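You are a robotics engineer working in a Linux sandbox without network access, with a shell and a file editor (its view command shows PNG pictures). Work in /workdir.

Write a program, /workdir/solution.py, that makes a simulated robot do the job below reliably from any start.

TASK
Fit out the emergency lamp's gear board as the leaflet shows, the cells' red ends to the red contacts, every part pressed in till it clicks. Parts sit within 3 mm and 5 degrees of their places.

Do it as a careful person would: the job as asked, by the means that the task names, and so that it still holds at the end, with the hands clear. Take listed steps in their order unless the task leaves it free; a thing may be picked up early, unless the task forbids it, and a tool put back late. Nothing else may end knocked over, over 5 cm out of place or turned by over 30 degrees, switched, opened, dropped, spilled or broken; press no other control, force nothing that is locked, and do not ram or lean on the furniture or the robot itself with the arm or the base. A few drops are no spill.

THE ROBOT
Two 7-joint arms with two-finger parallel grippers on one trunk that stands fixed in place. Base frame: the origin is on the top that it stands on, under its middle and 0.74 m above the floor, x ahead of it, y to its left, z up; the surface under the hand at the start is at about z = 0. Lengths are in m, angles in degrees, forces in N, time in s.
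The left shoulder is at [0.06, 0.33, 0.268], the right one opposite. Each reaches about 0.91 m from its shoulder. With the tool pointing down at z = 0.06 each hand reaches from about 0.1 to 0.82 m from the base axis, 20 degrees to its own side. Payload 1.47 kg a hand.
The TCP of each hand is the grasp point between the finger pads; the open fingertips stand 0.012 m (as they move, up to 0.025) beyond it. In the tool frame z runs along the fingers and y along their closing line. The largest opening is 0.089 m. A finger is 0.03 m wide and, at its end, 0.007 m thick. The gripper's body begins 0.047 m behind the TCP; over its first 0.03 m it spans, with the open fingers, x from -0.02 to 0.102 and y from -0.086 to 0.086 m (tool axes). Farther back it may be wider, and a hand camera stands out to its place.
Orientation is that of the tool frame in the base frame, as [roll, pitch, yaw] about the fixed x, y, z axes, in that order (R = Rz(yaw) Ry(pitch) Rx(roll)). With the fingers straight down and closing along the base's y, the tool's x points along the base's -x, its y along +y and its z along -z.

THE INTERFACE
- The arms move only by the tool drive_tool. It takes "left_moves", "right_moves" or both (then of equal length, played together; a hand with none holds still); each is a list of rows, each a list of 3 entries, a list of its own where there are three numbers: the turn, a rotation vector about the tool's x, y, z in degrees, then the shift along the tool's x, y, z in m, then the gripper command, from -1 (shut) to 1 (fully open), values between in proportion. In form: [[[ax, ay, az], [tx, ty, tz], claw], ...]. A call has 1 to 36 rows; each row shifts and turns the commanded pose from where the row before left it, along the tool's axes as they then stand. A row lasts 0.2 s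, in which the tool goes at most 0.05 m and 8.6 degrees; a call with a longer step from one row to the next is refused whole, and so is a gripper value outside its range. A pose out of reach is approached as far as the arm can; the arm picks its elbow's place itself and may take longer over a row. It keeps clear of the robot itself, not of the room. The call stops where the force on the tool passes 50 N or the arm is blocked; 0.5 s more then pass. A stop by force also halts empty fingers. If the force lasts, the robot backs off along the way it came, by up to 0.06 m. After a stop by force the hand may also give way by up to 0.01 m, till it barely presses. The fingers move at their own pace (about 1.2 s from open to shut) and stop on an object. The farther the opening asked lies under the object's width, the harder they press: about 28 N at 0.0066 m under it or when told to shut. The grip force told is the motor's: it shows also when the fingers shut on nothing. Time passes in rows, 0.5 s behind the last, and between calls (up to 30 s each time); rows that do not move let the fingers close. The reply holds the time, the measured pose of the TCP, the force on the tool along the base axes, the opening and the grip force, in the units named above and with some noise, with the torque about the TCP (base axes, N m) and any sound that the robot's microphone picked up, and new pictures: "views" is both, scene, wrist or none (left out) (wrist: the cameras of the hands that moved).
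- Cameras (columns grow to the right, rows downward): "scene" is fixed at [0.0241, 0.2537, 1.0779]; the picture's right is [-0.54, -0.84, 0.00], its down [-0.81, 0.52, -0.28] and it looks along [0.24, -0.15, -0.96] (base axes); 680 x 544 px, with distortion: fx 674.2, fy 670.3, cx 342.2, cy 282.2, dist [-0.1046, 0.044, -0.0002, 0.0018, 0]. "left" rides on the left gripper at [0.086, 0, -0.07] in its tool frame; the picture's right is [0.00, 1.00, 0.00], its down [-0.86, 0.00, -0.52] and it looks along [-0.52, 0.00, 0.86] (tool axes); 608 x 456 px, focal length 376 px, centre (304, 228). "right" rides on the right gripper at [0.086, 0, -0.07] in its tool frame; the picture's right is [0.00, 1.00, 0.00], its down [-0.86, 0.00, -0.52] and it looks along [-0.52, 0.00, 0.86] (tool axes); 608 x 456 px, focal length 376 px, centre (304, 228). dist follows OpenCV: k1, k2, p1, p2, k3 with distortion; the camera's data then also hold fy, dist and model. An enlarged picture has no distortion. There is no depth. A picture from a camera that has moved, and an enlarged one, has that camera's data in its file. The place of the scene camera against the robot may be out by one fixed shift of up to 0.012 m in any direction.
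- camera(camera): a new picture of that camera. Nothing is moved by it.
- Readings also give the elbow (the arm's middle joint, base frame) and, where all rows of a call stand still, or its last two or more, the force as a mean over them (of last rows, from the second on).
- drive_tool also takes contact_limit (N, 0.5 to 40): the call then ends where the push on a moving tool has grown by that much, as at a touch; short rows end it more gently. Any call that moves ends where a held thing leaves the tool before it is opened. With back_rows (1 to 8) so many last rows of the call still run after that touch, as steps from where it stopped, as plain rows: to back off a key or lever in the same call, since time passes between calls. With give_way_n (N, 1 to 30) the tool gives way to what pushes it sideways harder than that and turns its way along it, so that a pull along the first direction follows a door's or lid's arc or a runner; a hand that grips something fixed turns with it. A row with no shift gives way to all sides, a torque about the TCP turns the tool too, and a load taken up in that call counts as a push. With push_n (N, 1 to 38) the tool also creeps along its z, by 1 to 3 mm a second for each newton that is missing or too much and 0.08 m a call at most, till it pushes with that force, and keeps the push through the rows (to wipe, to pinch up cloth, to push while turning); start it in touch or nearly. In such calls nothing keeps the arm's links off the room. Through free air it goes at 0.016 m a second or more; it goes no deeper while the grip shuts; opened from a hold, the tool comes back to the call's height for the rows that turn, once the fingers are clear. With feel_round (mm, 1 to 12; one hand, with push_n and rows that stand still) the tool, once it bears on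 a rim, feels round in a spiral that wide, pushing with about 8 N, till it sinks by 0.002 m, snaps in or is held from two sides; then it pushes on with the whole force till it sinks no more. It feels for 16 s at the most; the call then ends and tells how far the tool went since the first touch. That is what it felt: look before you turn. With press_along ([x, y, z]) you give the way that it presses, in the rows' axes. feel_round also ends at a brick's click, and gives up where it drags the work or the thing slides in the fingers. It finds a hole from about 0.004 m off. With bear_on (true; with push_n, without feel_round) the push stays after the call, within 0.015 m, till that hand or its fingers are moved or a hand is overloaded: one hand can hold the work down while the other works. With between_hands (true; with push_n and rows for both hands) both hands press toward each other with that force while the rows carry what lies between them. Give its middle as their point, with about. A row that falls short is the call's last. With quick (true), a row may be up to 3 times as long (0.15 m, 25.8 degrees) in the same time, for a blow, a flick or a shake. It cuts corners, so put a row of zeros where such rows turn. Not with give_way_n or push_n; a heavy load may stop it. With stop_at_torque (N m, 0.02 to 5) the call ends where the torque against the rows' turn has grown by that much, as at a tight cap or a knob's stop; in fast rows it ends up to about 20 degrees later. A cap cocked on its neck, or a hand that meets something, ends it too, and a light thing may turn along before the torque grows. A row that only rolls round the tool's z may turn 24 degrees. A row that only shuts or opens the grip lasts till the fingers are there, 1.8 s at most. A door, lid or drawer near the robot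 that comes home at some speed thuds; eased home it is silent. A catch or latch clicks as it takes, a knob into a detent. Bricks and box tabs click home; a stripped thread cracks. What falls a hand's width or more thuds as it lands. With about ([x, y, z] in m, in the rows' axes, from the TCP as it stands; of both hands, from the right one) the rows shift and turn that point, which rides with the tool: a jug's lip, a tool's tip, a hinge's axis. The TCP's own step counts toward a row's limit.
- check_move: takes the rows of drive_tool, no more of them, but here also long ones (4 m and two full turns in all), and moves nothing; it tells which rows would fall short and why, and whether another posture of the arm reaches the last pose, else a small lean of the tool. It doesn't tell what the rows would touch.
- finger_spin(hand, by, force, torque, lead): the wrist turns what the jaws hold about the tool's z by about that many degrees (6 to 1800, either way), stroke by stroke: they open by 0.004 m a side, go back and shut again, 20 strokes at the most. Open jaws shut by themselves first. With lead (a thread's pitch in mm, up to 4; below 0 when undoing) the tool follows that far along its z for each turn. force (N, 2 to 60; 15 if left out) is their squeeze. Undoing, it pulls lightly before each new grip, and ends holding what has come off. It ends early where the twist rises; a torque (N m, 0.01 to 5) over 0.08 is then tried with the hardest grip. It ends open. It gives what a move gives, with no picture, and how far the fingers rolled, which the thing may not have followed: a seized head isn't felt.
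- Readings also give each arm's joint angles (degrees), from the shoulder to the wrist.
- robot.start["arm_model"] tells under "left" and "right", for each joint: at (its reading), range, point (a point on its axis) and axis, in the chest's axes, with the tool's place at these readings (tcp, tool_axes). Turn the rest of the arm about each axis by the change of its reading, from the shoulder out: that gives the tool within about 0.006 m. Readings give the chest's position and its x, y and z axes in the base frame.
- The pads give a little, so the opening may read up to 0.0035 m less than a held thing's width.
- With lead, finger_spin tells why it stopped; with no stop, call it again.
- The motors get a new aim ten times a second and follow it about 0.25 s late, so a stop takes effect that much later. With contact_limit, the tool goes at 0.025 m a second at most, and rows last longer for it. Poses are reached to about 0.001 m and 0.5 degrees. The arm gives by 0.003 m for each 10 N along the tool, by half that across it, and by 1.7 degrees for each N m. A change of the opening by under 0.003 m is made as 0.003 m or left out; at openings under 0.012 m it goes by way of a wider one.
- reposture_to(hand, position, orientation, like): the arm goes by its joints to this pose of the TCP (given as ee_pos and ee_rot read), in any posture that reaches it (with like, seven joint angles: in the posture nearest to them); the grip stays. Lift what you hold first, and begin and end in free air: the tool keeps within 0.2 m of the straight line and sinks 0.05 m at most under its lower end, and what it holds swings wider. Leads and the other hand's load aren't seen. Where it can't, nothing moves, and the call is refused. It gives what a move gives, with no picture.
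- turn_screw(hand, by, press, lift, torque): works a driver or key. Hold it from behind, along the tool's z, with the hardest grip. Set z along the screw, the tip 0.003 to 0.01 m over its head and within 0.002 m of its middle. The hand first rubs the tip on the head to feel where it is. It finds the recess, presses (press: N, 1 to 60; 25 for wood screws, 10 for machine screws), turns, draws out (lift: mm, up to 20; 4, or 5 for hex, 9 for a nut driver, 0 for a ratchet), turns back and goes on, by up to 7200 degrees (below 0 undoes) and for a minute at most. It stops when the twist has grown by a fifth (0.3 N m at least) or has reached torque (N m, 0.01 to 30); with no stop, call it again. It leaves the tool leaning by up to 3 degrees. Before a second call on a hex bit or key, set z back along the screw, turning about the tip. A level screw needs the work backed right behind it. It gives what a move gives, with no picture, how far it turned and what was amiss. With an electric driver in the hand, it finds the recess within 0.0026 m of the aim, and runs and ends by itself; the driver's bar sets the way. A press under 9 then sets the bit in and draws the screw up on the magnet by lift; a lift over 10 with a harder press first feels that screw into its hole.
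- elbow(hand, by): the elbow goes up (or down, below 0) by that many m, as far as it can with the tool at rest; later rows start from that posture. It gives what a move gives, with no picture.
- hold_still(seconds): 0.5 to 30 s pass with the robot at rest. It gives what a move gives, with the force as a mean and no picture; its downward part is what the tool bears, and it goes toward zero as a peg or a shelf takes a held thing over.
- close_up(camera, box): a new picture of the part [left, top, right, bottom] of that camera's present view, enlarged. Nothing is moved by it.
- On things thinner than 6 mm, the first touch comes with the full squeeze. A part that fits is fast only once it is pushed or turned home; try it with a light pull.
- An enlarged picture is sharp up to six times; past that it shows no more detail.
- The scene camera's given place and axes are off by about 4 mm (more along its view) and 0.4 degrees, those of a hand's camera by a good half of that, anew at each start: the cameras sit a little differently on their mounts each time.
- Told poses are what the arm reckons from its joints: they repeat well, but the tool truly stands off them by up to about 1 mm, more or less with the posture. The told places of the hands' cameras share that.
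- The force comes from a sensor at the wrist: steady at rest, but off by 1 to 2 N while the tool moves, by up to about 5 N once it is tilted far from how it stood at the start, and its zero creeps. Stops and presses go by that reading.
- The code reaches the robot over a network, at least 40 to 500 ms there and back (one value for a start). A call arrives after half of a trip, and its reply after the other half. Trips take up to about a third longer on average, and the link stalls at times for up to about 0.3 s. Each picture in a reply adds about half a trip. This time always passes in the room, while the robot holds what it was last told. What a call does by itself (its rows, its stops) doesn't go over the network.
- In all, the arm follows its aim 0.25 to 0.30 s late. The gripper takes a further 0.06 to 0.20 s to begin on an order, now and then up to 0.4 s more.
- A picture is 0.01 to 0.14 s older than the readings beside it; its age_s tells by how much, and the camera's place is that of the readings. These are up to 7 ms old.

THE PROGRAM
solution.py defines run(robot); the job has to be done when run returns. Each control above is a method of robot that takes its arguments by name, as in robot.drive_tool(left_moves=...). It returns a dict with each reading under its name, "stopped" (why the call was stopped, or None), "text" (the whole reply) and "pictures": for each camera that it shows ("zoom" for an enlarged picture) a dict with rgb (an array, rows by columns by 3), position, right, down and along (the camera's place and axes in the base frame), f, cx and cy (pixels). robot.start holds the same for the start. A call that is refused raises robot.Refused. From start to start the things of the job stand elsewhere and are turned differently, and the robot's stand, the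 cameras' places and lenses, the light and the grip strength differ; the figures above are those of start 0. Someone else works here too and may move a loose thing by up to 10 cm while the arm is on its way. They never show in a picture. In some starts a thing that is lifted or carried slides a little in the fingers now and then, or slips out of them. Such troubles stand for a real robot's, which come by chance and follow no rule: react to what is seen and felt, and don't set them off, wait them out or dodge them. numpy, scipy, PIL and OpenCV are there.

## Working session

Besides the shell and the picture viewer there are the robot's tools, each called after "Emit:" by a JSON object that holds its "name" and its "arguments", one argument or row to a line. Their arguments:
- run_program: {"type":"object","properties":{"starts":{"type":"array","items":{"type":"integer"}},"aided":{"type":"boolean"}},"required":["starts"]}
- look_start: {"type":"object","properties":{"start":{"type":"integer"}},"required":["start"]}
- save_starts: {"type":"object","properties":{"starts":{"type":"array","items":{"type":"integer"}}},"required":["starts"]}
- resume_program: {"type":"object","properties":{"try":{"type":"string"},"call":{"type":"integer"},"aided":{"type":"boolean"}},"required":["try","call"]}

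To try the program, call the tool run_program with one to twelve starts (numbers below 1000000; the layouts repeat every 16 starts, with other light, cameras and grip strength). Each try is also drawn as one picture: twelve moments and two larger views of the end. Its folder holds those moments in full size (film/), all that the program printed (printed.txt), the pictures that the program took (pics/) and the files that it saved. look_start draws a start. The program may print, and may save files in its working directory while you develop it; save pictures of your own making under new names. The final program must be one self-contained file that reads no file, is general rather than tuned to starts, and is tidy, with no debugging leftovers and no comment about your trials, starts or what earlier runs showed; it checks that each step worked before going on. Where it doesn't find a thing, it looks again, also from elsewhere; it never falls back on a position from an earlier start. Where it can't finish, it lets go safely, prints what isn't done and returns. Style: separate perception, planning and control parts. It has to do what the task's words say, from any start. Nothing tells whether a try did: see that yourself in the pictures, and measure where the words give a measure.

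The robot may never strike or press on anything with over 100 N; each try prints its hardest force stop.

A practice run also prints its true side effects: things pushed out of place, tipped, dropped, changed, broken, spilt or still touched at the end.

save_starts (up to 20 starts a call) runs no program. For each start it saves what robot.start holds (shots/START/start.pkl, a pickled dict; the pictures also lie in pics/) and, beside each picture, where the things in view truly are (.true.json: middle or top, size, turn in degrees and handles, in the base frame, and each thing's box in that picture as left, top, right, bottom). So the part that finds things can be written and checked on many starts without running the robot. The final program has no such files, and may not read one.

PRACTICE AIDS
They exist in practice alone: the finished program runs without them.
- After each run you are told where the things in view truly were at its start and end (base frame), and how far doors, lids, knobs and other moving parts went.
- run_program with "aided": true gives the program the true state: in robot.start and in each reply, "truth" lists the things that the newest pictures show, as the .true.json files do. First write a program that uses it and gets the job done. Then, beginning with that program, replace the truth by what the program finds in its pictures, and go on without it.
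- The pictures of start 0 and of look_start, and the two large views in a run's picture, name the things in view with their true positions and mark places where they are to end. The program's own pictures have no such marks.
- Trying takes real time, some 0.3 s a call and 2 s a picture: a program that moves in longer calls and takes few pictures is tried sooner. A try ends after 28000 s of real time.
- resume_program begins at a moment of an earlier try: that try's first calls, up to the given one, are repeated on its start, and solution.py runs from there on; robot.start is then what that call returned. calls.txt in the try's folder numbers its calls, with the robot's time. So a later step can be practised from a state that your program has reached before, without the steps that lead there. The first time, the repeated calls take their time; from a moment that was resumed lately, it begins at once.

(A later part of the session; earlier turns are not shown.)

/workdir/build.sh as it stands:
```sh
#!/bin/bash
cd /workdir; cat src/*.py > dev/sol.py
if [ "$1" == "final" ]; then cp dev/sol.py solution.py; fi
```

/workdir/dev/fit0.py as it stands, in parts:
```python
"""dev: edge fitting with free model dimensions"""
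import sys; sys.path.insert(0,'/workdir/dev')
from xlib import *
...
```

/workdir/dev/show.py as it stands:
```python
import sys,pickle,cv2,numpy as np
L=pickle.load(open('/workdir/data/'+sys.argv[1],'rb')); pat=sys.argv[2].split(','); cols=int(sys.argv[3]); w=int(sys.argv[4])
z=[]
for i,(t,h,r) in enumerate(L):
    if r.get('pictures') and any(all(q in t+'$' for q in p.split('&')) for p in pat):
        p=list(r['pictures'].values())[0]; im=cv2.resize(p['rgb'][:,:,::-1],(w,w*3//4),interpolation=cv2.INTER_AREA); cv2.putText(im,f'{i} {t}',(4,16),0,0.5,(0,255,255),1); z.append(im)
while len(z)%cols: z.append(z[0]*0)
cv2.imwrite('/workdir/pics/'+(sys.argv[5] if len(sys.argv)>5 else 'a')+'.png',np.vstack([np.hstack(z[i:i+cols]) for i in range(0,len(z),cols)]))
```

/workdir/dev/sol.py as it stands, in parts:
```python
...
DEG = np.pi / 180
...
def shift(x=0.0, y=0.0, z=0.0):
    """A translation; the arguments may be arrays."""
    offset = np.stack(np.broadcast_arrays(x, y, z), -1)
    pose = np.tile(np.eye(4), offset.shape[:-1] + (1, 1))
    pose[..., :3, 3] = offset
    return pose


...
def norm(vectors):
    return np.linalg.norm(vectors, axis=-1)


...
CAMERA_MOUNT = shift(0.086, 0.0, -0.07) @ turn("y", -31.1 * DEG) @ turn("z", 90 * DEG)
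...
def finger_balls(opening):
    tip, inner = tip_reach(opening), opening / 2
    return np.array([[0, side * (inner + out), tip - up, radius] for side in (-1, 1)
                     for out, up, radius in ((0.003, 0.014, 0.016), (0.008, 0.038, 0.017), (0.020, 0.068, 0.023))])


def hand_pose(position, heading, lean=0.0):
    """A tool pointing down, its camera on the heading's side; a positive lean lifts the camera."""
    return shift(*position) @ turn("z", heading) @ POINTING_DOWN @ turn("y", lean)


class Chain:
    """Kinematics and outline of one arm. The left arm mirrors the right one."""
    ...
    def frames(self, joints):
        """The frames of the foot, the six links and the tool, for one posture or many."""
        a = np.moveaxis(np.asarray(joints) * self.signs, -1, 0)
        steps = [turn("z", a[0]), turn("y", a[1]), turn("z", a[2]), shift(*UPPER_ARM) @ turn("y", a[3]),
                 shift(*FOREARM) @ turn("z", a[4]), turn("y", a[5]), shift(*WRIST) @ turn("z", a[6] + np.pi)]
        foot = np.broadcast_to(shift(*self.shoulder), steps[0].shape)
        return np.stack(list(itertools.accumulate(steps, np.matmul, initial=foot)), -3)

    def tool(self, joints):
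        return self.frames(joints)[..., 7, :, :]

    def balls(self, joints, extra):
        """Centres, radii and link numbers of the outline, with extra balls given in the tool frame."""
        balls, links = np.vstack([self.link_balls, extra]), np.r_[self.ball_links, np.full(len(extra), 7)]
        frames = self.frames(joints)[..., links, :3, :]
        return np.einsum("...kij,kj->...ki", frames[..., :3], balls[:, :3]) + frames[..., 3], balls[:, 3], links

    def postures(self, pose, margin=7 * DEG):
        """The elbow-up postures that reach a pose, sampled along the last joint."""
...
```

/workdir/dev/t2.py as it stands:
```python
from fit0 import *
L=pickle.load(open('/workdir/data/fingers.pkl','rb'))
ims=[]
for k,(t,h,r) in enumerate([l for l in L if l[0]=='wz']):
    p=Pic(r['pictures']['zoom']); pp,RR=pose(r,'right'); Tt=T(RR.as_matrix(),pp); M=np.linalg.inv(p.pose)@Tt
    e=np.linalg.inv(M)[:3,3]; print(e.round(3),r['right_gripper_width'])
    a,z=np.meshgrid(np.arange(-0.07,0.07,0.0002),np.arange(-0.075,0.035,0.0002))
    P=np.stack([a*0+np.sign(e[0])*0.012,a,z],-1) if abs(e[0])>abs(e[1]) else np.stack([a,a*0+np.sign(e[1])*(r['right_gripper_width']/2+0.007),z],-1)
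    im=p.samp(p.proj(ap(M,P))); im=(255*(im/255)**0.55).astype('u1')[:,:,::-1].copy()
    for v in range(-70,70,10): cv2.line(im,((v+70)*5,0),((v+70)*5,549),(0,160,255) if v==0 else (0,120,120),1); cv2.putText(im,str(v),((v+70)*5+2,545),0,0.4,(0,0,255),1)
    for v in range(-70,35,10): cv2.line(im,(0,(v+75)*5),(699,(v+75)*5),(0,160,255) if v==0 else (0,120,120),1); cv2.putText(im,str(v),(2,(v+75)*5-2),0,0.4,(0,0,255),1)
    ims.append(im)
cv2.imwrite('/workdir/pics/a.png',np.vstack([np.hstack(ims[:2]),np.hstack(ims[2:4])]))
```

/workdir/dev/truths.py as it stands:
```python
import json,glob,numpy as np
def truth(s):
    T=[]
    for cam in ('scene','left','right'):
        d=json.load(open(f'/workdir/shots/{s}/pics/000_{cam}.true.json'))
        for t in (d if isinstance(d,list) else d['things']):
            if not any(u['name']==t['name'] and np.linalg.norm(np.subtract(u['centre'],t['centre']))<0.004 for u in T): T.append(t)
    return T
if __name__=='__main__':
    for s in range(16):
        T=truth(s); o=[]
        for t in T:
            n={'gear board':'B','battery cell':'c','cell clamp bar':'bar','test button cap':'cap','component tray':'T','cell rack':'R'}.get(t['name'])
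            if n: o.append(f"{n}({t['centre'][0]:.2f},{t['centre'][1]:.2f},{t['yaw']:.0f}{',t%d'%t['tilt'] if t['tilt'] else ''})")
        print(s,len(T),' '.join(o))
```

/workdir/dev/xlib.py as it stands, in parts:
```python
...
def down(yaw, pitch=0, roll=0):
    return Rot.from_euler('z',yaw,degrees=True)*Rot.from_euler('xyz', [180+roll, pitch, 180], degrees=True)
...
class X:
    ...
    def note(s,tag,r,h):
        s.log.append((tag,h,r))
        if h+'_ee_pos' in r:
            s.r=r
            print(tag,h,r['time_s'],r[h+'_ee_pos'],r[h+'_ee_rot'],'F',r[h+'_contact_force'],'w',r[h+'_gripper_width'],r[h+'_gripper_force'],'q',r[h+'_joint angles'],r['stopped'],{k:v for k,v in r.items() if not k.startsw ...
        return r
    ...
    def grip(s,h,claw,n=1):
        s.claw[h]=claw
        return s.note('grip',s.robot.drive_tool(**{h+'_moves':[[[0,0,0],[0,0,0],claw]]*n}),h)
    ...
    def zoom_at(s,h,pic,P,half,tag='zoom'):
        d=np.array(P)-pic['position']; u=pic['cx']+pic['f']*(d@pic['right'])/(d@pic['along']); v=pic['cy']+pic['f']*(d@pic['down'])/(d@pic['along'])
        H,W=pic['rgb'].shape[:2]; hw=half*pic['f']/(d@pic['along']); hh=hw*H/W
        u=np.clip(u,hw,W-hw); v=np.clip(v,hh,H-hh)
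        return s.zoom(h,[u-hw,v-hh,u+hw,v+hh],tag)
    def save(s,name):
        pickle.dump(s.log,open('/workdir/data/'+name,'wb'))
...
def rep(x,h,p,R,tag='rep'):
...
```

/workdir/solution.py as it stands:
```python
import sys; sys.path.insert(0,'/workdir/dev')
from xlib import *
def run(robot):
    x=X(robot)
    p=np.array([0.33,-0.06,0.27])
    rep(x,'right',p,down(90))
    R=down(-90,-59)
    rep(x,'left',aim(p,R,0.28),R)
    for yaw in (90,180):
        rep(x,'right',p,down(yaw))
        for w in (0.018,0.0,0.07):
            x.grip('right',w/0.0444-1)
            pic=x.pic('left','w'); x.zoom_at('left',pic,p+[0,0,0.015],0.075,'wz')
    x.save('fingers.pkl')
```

View /workdir/pics/a.png

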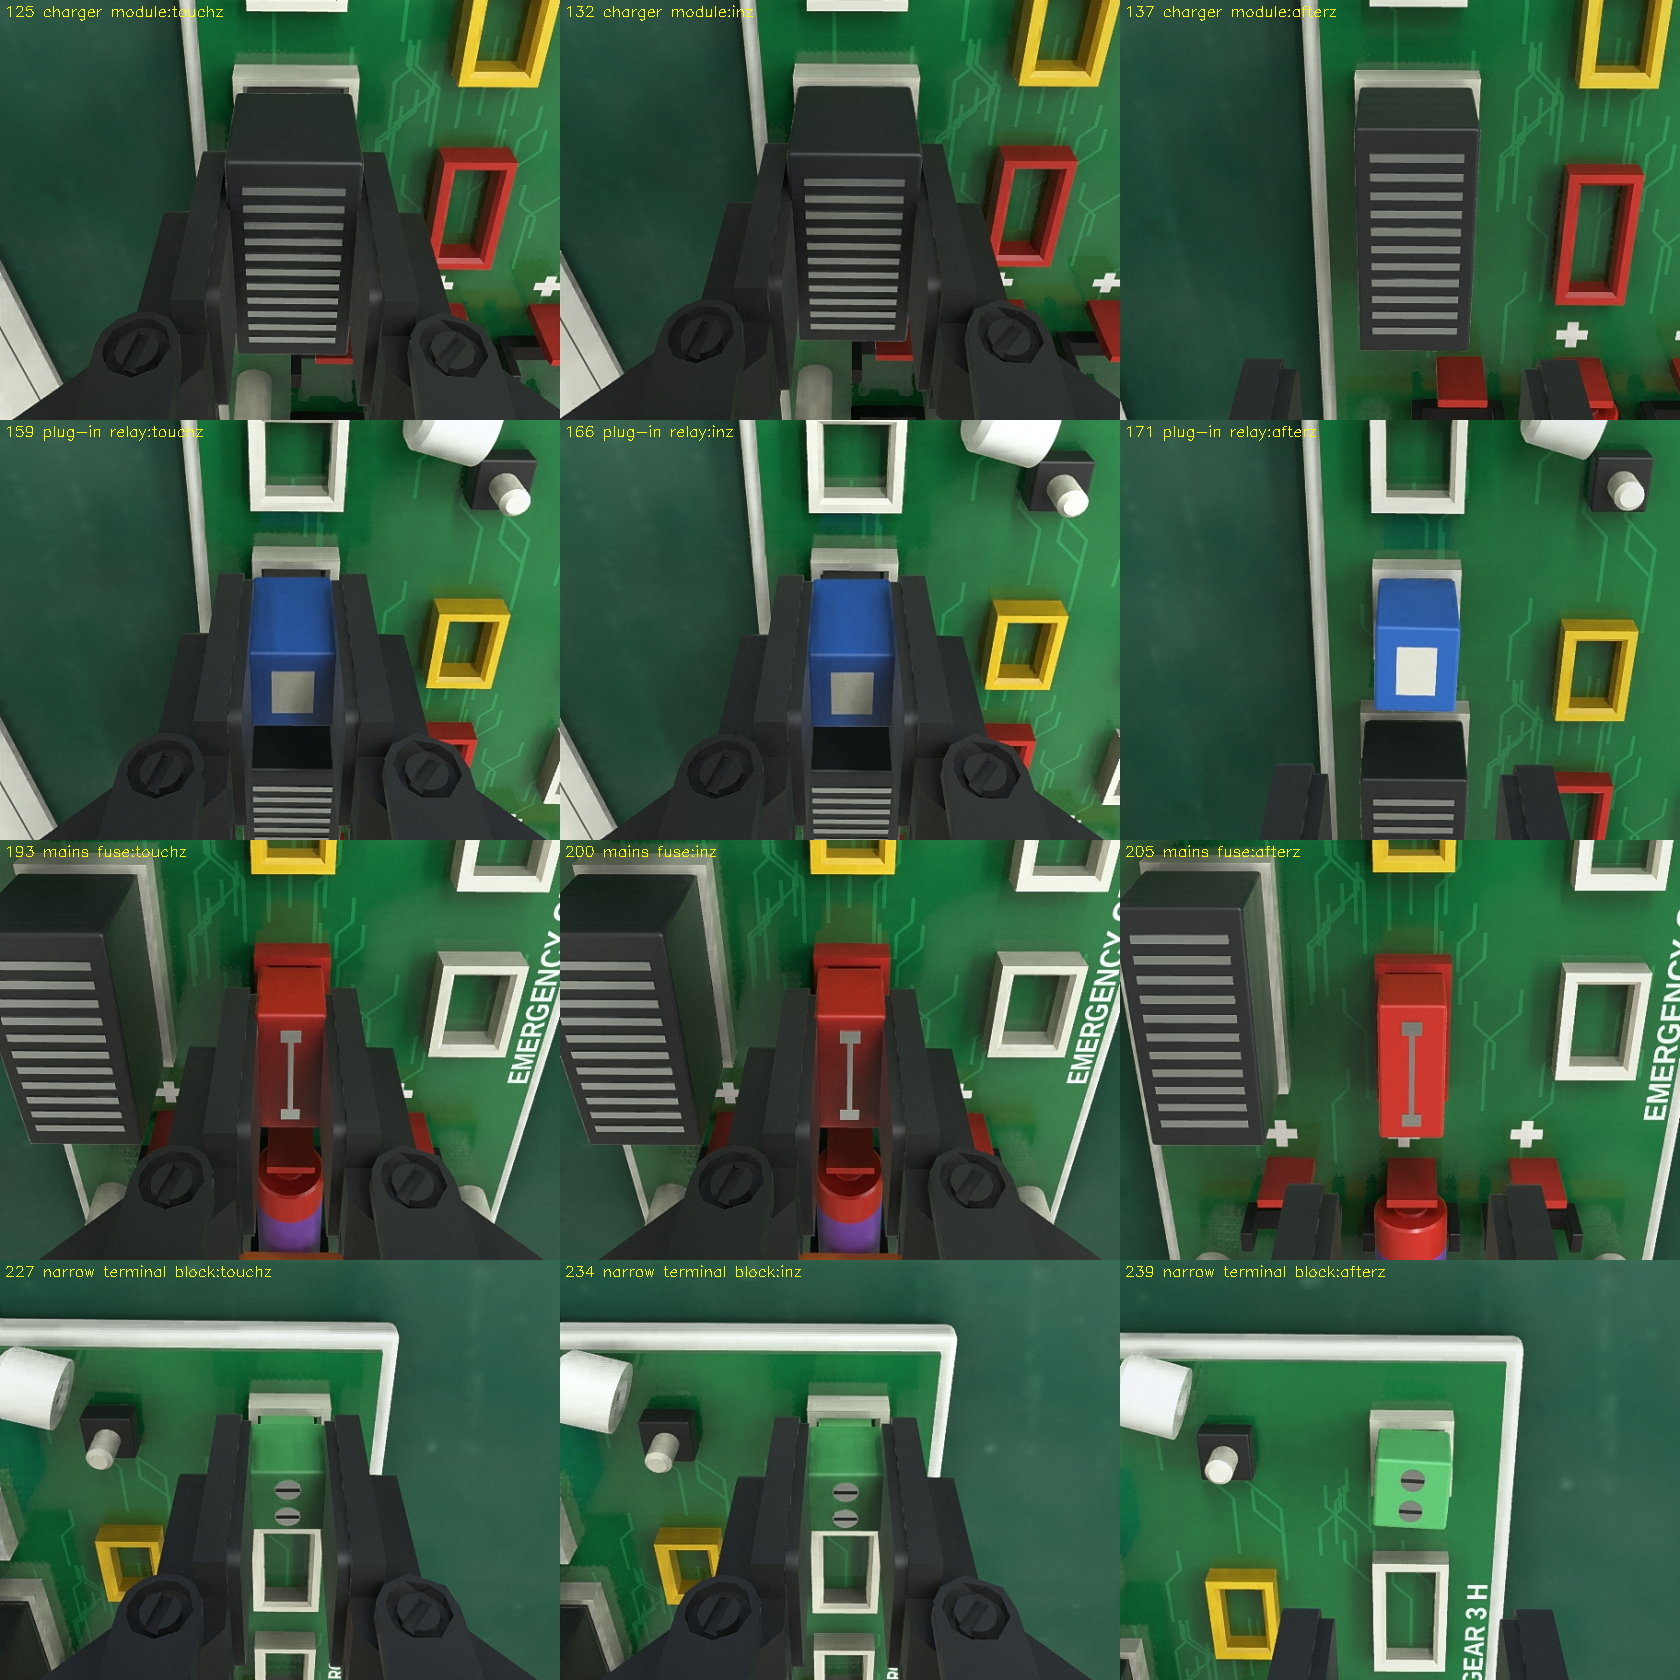

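```bash
cd /workdir && ./build.sh && cat > dev/t3.py <<'E'
import pickle,time
from sol import *
np.set_printoptions(precision=3,suppress=True,linewidth=200)
st=pickle.load(open('/workdir/shots/14/start.pkl','rb'))
c=Chain('left',st); p=np.array([0.36,-0.1,0.27])
for hd in (90,120,135,150):
  for d in (0.2,0.28):
    P=hand_pose([0,0,0],hd*DEG,-59*DEG); C=P@CAMERA_MOUNT; pos=p-C[:3,3]-d*C[:3,2]; P=shift(*pos)@P
    t=time.time(); q=c.postures(P); t=time.time()-t
    print(hd,d,pos,C[:3,2],len(q),round(t,4),Rotation.from_matrix(P[:3,:3]).as_euler('xyz',degrees=True))
    if len(q): k=np.argmin(abs(q[:,[2,4]]).sum(1)); print('   ',q[k]/DEG,abs(c.tool(q)-P).max(),c.frames(q[k])[4,:3,3])
E
cd dev; python3 t3.py
```

```text
90 0.2 [ 0.36  -0.004  0.307] [-0.    -1.     0.002] 66 0.0008 [180.  59.  90.]
    [100.125 -53.527 -61.061 150.88    0.632  19.09  124.   ] 9.992007221626409e-16 [0.144 0.539 0.463]
90 0.28 [0.36  0.076 0.307] [-0.    -1.     0.002] 62 0.0005 [180.  59.  90.]
    [ 82.93  -62.011 -57.62  154.416   1.021  32.415 118.   ] 4.442217131337132e-16 [0.074 0.579 0.43 ]
120 0.2 [ 0.312 -0.017  0.307] [ 0.5   -0.866  0.002] 120 0.0005 [180.  59. 120.]
    [ 66.619 -37.589 -13.151 166.958   5.239  -8.933 166.   ] 4.163336342344337e-16 [0.016 0.462 0.531]
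120 0.28 [0.272 0.052 0.307] [ 0.5   -0.866  0.002] 53 0.0005 [180.  59. 120.]
    [ 57.929 -66.414  -9.746 179.022   3.307   8.615 166.   ] 3.608224830031759e-16 [-0.064  0.545  0.433]
135 0.2 [ 0.292 -0.032  0.307] [ 0.707 -0.707  0.002] 90 0.0005 [180.  59. 135.]
    [  34.238  -40.173   27.281  165.892    0.194   -6.375 -160.   ] 3.3306690738754696e-16 [-0.08   0.396  0.522]
135 0.28 [0.236 0.024 0.307] [ 0.707 -0.707  0.002] 55 0.0005 [180.  59. 135.]
    [  48.517  -66.238   21.938  177.042   -0.443   10.84  -156.   ] 3.3306690738754696e-16 [-0.119  0.503  0.431]
150 0.2 [ 0.277 -0.052  0.307] [ 0.866 -0.5    0.002] 57 0.0004 [180.  59. 150.]
    [  17.307  -49.674   51.637  158.543    0.197    7.58  -136.   ] 4.440892098500626e-16 [-0.145  0.351  0.482]
150 0.28 [ 0.208 -0.012  0.307] [ 0.866 -0.5    0.002] 55 0.0004 [180.  59. 150.]
    [  36.758  -64.199   46.534  165.277   -0.258   22.616 -130.   ] 5.551115123125783e-16 [-0.162  0.448  0.428]
```

```bash
cd /workdir && cat > solution.py <<'E'
import sys; sys.path.insert(0,'/workdir/dev')
from xlib import *
def run(robot):
    x=X(robot)
    p=np.array([0.36,-0.1,0.27])
    rep(x,'right',p,down(120))
    x.note('r',robot.reposture_to(hand='left',position=[0.312,-0.017,0.307],orientation=[180,59,120],like=[66.6,-37.6,-13,167,5,-9,166]),'left')
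    for yaw in (120,30):
        rep(x,'right',p,down(yaw))
        for w in (0.018,0.0,0.07):
            x.grip('right',w/0.0444-1)
            pic=x.pic('left','w'); x.zoom_at('left',pic,p+[0,0,0.015],0.075,'wz')
    x.save('fingers.pkl')
E
python3 - <<'E'
import sys; sys.path.insert(0,'/workdir/dev')
import pickle
from sol import *
st=pickle.load(open('/workdir/shots/14/start.pkl','rb'))
L=Chain('left',st); R=Chain('right',st)
a,ra,_=L.balls(np.array([66.6,-37.6,-13,167,5,-9,166])*DEG,finger_balls(0.089))
for hd in (300,210,255):
    q=R.postures(hand_pose([0.36,-0.1,0.27],hd*DEG)); q=q[np.argmin(abs(q[:,[2,4]]).sum(1))]
    b,rb,_=R.balls(q,finger_balls(0.089)); print((norm(a[:,None]-b)-ra[:,None]-rb).min())
E
```

```text
0.05818697908641906
0.018083603824801966
0.012619027761589921
```

Emit:
{"name": "run_program", "arguments": {
  "starts": [14],
  "aided": true
}}

```text
start 14: the program ran to its end; ended at 37 s after 22 calls; force stops 0; side effects: none; picture: runs/015_start14/film.png
truly, at the start (base frame, m): gear board middle [0.38, 0.031, 0.022], turned -96.0 degrees; charger module middle [0.394, -0.312, 0.019], turned -92.0 degrees; plug-in relay middle [0.399, -0.197, 0.019], turned -91.0 degrees; plug-in relay middle [0.323, -0.334, 0.019], turned -94.0 degrees; mains fuse middle [0.33, -0.2, 0.016], turned -90.0 degrees; battery fuse middle [0.26, -0.27, 0.016], turned -95.0 degrees; narrow terminal block middle [0.255, -0.333, 0.015], turned -88.0 degrees; medium terminal block middle [0.326, -0.268, 0.015], turned -97.0 degrees; wide terminal block middle [0.261, -0.198, 0.015], turned -87.0 degrees; battery cell middle [0.47, 0.228, 0.009], turned -12.0 degrees; battery cell middle [0.076, 0.187, 0.009], turned -67.0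 degrees; battery cell middle [0.176, 0.024, 0.009], turned -2.0 degrees; cell clamp bar middle [0.471, 0.34, 0.005], turned -93.0 degrees; test button cap middle [0.306, 0.433, 0.007], turned 9.0 degrees; leaflet middle [0.608, -0.036, 0.133], turned -90.0 degrees; component tray middle [0.326, -0.264, 0.006], turned -92.0 degrees
truly, at the end (base frame, m): gear board middle [0.38, 0.031, 0.022], turned -96.0 degrees; charger module middle [0.394, -0.312, 0.019], turned -92.0 degrees; plug-in relay middle [0.399, -0.197, 0.019], turned -91.0 degrees; mains fuse middle [0.33, -0.2, 0.016], turned -90.0 degrees; battery fuse middle [0.26, -0.27, 0.016], turned -95.0 degrees; narrow terminal block middle [0.255, -0.333, 0.015], turned -88.0 degrees; medium terminal block middle [0.326, -0.268, 0.015], turned -97.0 degrees; wide terminal block middle [0.261, -0.198, 0.015], turned -87.0 degrees; battery cell middle [0.47, 0.228, 0.009], turned -12.0 degrees; battery cell middle [0.076, 0.187, 0.009], turned -67.0 degrees; battery cell middle [0.176, 0.024, 0.009], turned -2.0 degrees; cell clamp bar middle [0.471, 0.34, 0.005], turned -93.0 degrees; leaflet middle [0.608, -0.036, 0.133], turned -90.0 degrees; component tray middle [0.326, -0.264, 0.006], turned -92.0 degrees; cell rack middle [0.31, 0.265, 0.005], turned -90.0 degrees
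  want [ 0.36 -0.1   0.27] [ 35.7 -19.1   1.5 129.2   0.5  69.9  97. ] dq 239.0 dt 5.6
rep right 5.6 [0.3599, -0.1003, 0.2698] [180.0, 0.1, -60.2] F [0.1, -0.1, -0.1] w 0.0888 0.1 q [39.1, -19.2, -1.5, 129.4, -0.4, 69.8, 98.0] None {}
r left 12.8 [0.3118, -0.017, 0.307] [179.8, 59.2, 120.0] F [-0.2, 0.8, 0.0] w 0.0888 0.0 q [68.2, -37.3, -10.0, 166.5, 21.3, -9.6, 153.9] None {}
  want [ 0.36 -0.1   0.27] [ 35.7 -19.1   1.5 129.2   0.5  69.9  97. ] dq 3.0 dt 1.1
rep right 13.9 [0.3598, -0.1002, 0.2699] [-180.0, 0.1, -60.1] F [0.0, 0.0, -0.2] w 0.0888 0.0 q [39.1, -19.2, -1.5, 129.4, -0.4, 69.8, 97.9] None {}
grip right 16.0 [0.3598, -0.1003, 0.2698] [-180.0, 0.1, -60.1] F [0.1, -0.2, 0.0] w 0.0181 0.2 q [39.1, -19.2, -1.5, 129.4, -0.4, 69.7, 97.9] None {"right joints allow a turn about the tool's z of": [80.0, -330.0]}
grip right 18.5 [0.3599, -0.1003, 0.2698] [-179.9, 0.1, -60.1] F [0.1, -0.2, 0.0] w 0.0 21.4 q [39.1, -19.2, -1.5, 129.4, -0.4, 69.7, 97.9] None {"right joints allow a turn about the tool's z of": [80.0, -330.0]}
grip right 21.5 [0.3599, -0.1003, 0.2697] [-179.9, 0.1, -60.1] F [-0.2, -0.1, 0.1] w 0.0699 0.0 q [39.1, -19.2, -1.5, 129.4, -0.4, 69.7, 97.9] None {"right joints allow a turn about the tool's z of": [80.0, -330.0]}
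  want [ 0.36 -0.1   0.27] [  35.7  -19.1    1.5  129.2    0.5   69.9 -173. ] dq 271.0 dt 7.4
rep right 28.9 [0.3599, -0.0996, 0.2698] [179.9, 0.0, -150.1] F [0.0, -0.1, -0.2] w 0.0699 0.1 q [37.0, -19.1, 0.4, 129.2, 0.2, 69.8, -172.5] None {}
grip right 30.7 [0.36, -0.0996, 0.2698] [179.9, 0.0, -150.2] F [0.0, -0.2, -0.1] w 0.0181 0.0 q [37.0, -19.0, 0.4, 129.2, 0.2, 69.8, -172.5] None {"right joints allow a turn about the tool's z of": [360.0, 0.0]}
grip right 33.2 [0.36, -0.0996, 0.2698] [179.9, 0.0, -150.2] F [0.0, -0.1, 0.0] w 0.0 21.5 q [37.0, -19.0, 0.4, 129.2, 0.2, 69.8, -172.5] None {"right joints allow a turn about the tool's z of": [360.0, 0.0]}
grip right 36.4 [0.36, -0.0996, 0.2697] [179.9, 0.0, -150.2] F [0.1, -0.4, 0.0] w 0.0695 0.0 q [37.0, -19.0, 0.4, 129.3, 0.2, 69.8, -172.5] None {"right joints allow a turn about the tool's z of": [360.0, 0.0]}
```

```bash
cd /workdir/dev; python3 t2.py
```

```text
[-0.199 -0.     0.   ] 0.0181
[-0.199 -0.     0.   ] 0.0
[-0.199 -0.     0.   ] 0.0699
[0.    0.199 0.   ] 0.0181
[0.    0.199 0.   ] 0.0
[0.    0.199 0.   ] 0.0695
```

View /workdir/pics/a.png

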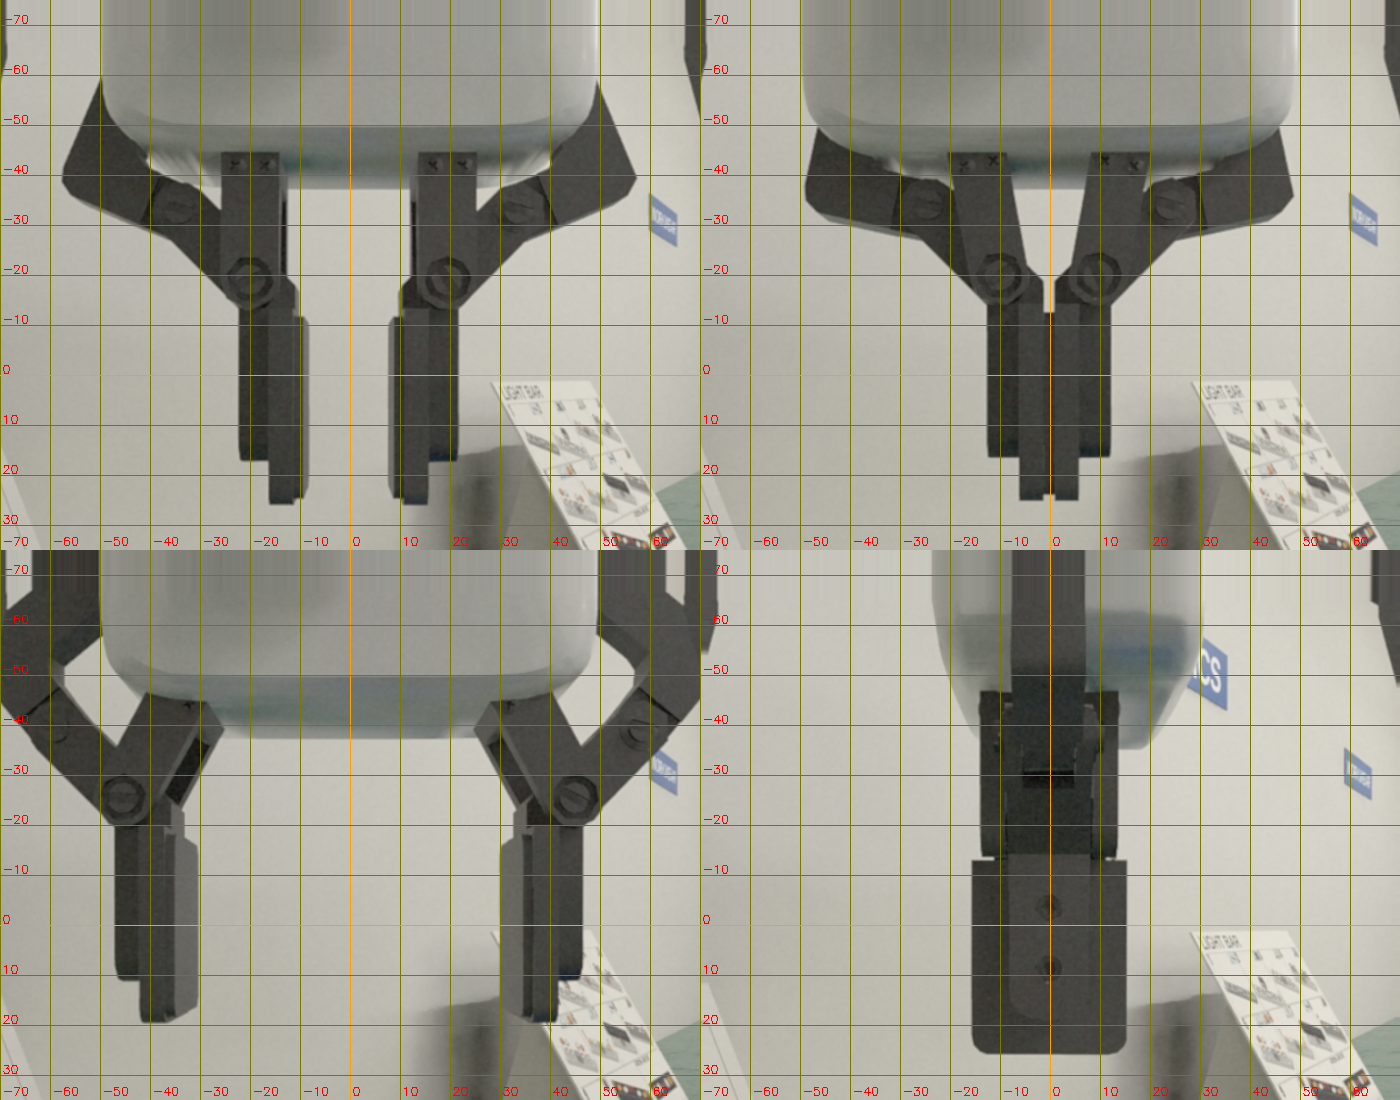

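```bash
cd /workdir && cat > solution.py <<'E'
import sys; sys.path.insert(0,'/workdir/dev')
from xlib import *
import sol as S
def run(robot):
    x=X(robot); tr=robot.start['truth']; seen=[]
    def view(h,c,hd,lean,d,tag,zooms):
        ch=S.Chain(h,robot.start)
        P=S.hand_pose([0,0,0],hd*S.DEG,lean*S.DEG); C=P@S.CAMERA_MOUNT; P=S.shift(*(np.array(c)-C[:3,3]-d*C[:3,2]))@P
        q=ch.postures(P)
        if not len(q): return print('none',tag,hd)
        b,r,l=ch.balls(q,S.finger_balls(0.089)); ok=((b[...,1]+r).max(1)<0.6)&((b[...,0]+r).max(1)<0.6)
        if not ok.any(): return print('wall',tag,hd)
        q=q[ok]; q=q[np.argmin(abs(q[:,[2,4]]).sum(1))]
        try: r=robot.reposture_to(hand=h,position=P[:3,3].tolist(),orientation=Rot.from_matrix(P[:3,:3]).as_euler('xyz',degrees=True).tolist(),like=np.degrees(q).tolist())
        except robot.Refused as e: return print('refused',tag,hd)
        x.r=r; pic=x.pic(h,tag)
        for n,p,half in zooms: x.zoom_at(h,pic,p,half,n+':z')
    T={}
    for t in tr: T.setdefault(t['name'],t)
    rack=T['cell rack']['centre']
    for hd,lean in ((-90,-15),(-20,0),(60,25)): view('left',rack,hd,lean,0.24,'rack',[('rack',rack,0.11)])
    rep(x,'left',[0.3,0.33,0.35],down(40))
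    names=[n for n in T if any(k in n for k in ('charger','relay','fuse','terminal'))]
    tray=T['component tray']
    for k,lean in ((0,-12),(90,-12),(180,-12),(270,-12),(45,20)):
        view('right',tray['centre'],tray['yaw']+k,lean,0.23,'tray',[(n,T[n]['centre'],T[n]['size'][0]/2+0.022) for n in names])
    B=T['gear board']
    for k in (0,120,240): view('right',B['centre'],k+10,0,0.25,'board',[])
    x.save('tray6.pkl')
E
python3 -c "
import sys; sys.path.insert(0,'dev')
from truths import truth
for t in truth(6): print(t['name'],t['centre'],t['yaw'],t['size'])
"
```

```text
gear board [0.327, 0.125, 0.022] -100.0 [0.244, 0.136, 0.043]
charger module [0.387, -0.206, 0.019] -63.0 [0.052, 0.024, 0.03]
plug-in relay [0.335, -0.104, 0.019] -62.0 [0.02, 0.017, 0.03]
plug-in relay [0.336, -0.26, 0.019] -65.0 [0.02, 0.017, 0.03]
mains fuse [0.277, -0.14, 0.016] -61.0 [0.032, 0.014, 0.023]
battery fuse [0.249, -0.235, 0.016] -66.0 [0.022, 0.014, 0.023]
medium terminal block [0.306, -0.202, 0.015] -68.0 [0.024, 0.016, 0.022]
wide terminal block [0.215, -0.172, 0.015] -58.0 [0.032, 0.016, 0.022]
battery cell [0.115, 0.175, 0.009] -150.0 [0.065, 0.018, 0.018]
battery cell [0.271, 0.387, 0.013] -99.0 [0.065, 0.018, 0.018]
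battery cell [0.393, 0.518, 0.009] 129.0 [0.065, 0.018, 0.018]
cell clamp bar [0.416, 0.337, 0.005] -171.0 [0.016, 0.128, 0.009]
test button cap [0.417, 0.593, 0.007] 134.0 [0.016, 0.016, 0.014]
component tray [0.305, -0.198, 0.006] -63.0 [0.24, 0.23, 0.012]
leaflet [0.582, 0.109, 0.133] -90.0 [0.42, 0.193, 0.265]
cell rack [0.241, 0.413, 0.005] -72.0 [0.09, 0.15, 0.01]
```

Emit:
{"name": "run_program", "arguments": {
  "starts": [6],
  "aided": true
}}

```text
start 6: the program ran to its end; ended at 36 s after 53 calls; force stops 0; side effects: none; picture: runs/016_start6/film.png
truly, at the start (base frame, m): gear board middle [0.327, 0.125, 0.022], turned -100.0 degrees; charger module middle [0.387, -0.206, 0.019], turned -63.0 degrees; plug-in relay middle [0.335, -0.104, 0.019], turned -62.0 degrees; plug-in relay middle [0.336, -0.26, 0.019], turned -65.0 degrees; mains fuse middle [0.277, -0.14, 0.016], turned -61.0 degrees; battery fuse middle [0.249, -0.235, 0.016], turned -66.0 degrees; medium terminal block middle [0.306, -0.202, 0.015], turned -68.0 degrees; wide terminal block middle [0.215, -0.172, 0.015], turned -58.0 degrees; battery cell middle [0.115, 0.175, 0.009], turned -150.0 degrees; battery cell middle [0.271, 0.387, 0.013], turned -99.0 degrees; battery cell middle [0.393, 0.518, 0.009], turned 129.0 degrees; cell clamp bar middle [0.416, 0.337, 0.005], turned -171.0 degrees; test button cap middle [0.417, 0.593, 0.007], turned 134.0 degrees; component tray middle [0.305, -0.198, 0.006], turned -63.0 degrees; leaflet middle [0.582, 0.109, 0.133], turned -90.0 degrees; cell rack middle [0.241, 0.413, 0.005], turned -72.0 degrees
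truly, at the end (base frame, m): gear board middle [0.327, 0.125, 0.022], turned -100.0 degrees; plug-in relay middle [0.335, -0.104, 0.019], turned -62.0 degrees; mains fuse middle [0.277, -0.14, 0.016], turned -61.0 degrees; wide terminal block middle [0.215, -0.172, 0.015], turned -58.0 degrees; battery cell middle [0.115, 0.175, 0.009], turned -150.0 degrees; battery cell middle [0.271, 0.387, 0.013], turned -99.0 degrees; battery cell middle [0.393, 0.518, 0.009], turned 129.0 degrees; cell clamp bar middle [0.416, 0.337, 0.005], turned -171.0 degrees; test button cap middle [0.417, 0.593, 0.007], turned 134.0 degrees; leaflet middle [0.582, 0.109, 0.133], turned -90.0 degrees; component tray middle [0.305, -0.198, 0.006], turned -63.0 degrees; cell rack middle [0.241, 0.413, 0.005], turned -72.0 degrees
none rack 60
  want [0.3  0.33 0.35] [   0.   -46.4    0.   134.5   -0.    91.9 -140. ] dq 102.0 dt 2.9
rep left 6.9 [0.3004, 0.3299, 0.35] [179.9, 0.1, -140.1] F [-0.1, 0.1, 0.2] w 0.0888 0.1 q [0.5, -46.3, -0.2, 134.5, -0.3, 91.8, -139.7] None {}
```

```bash
cd /workdir && python3 dev/show.py tray6.pkl 'rack:z,tray$' 3 600 a; python3 dev/show.py tray6.pkl 'charger,relay,fuse,terminal' 6 300 b
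```

```text
(no output)
```

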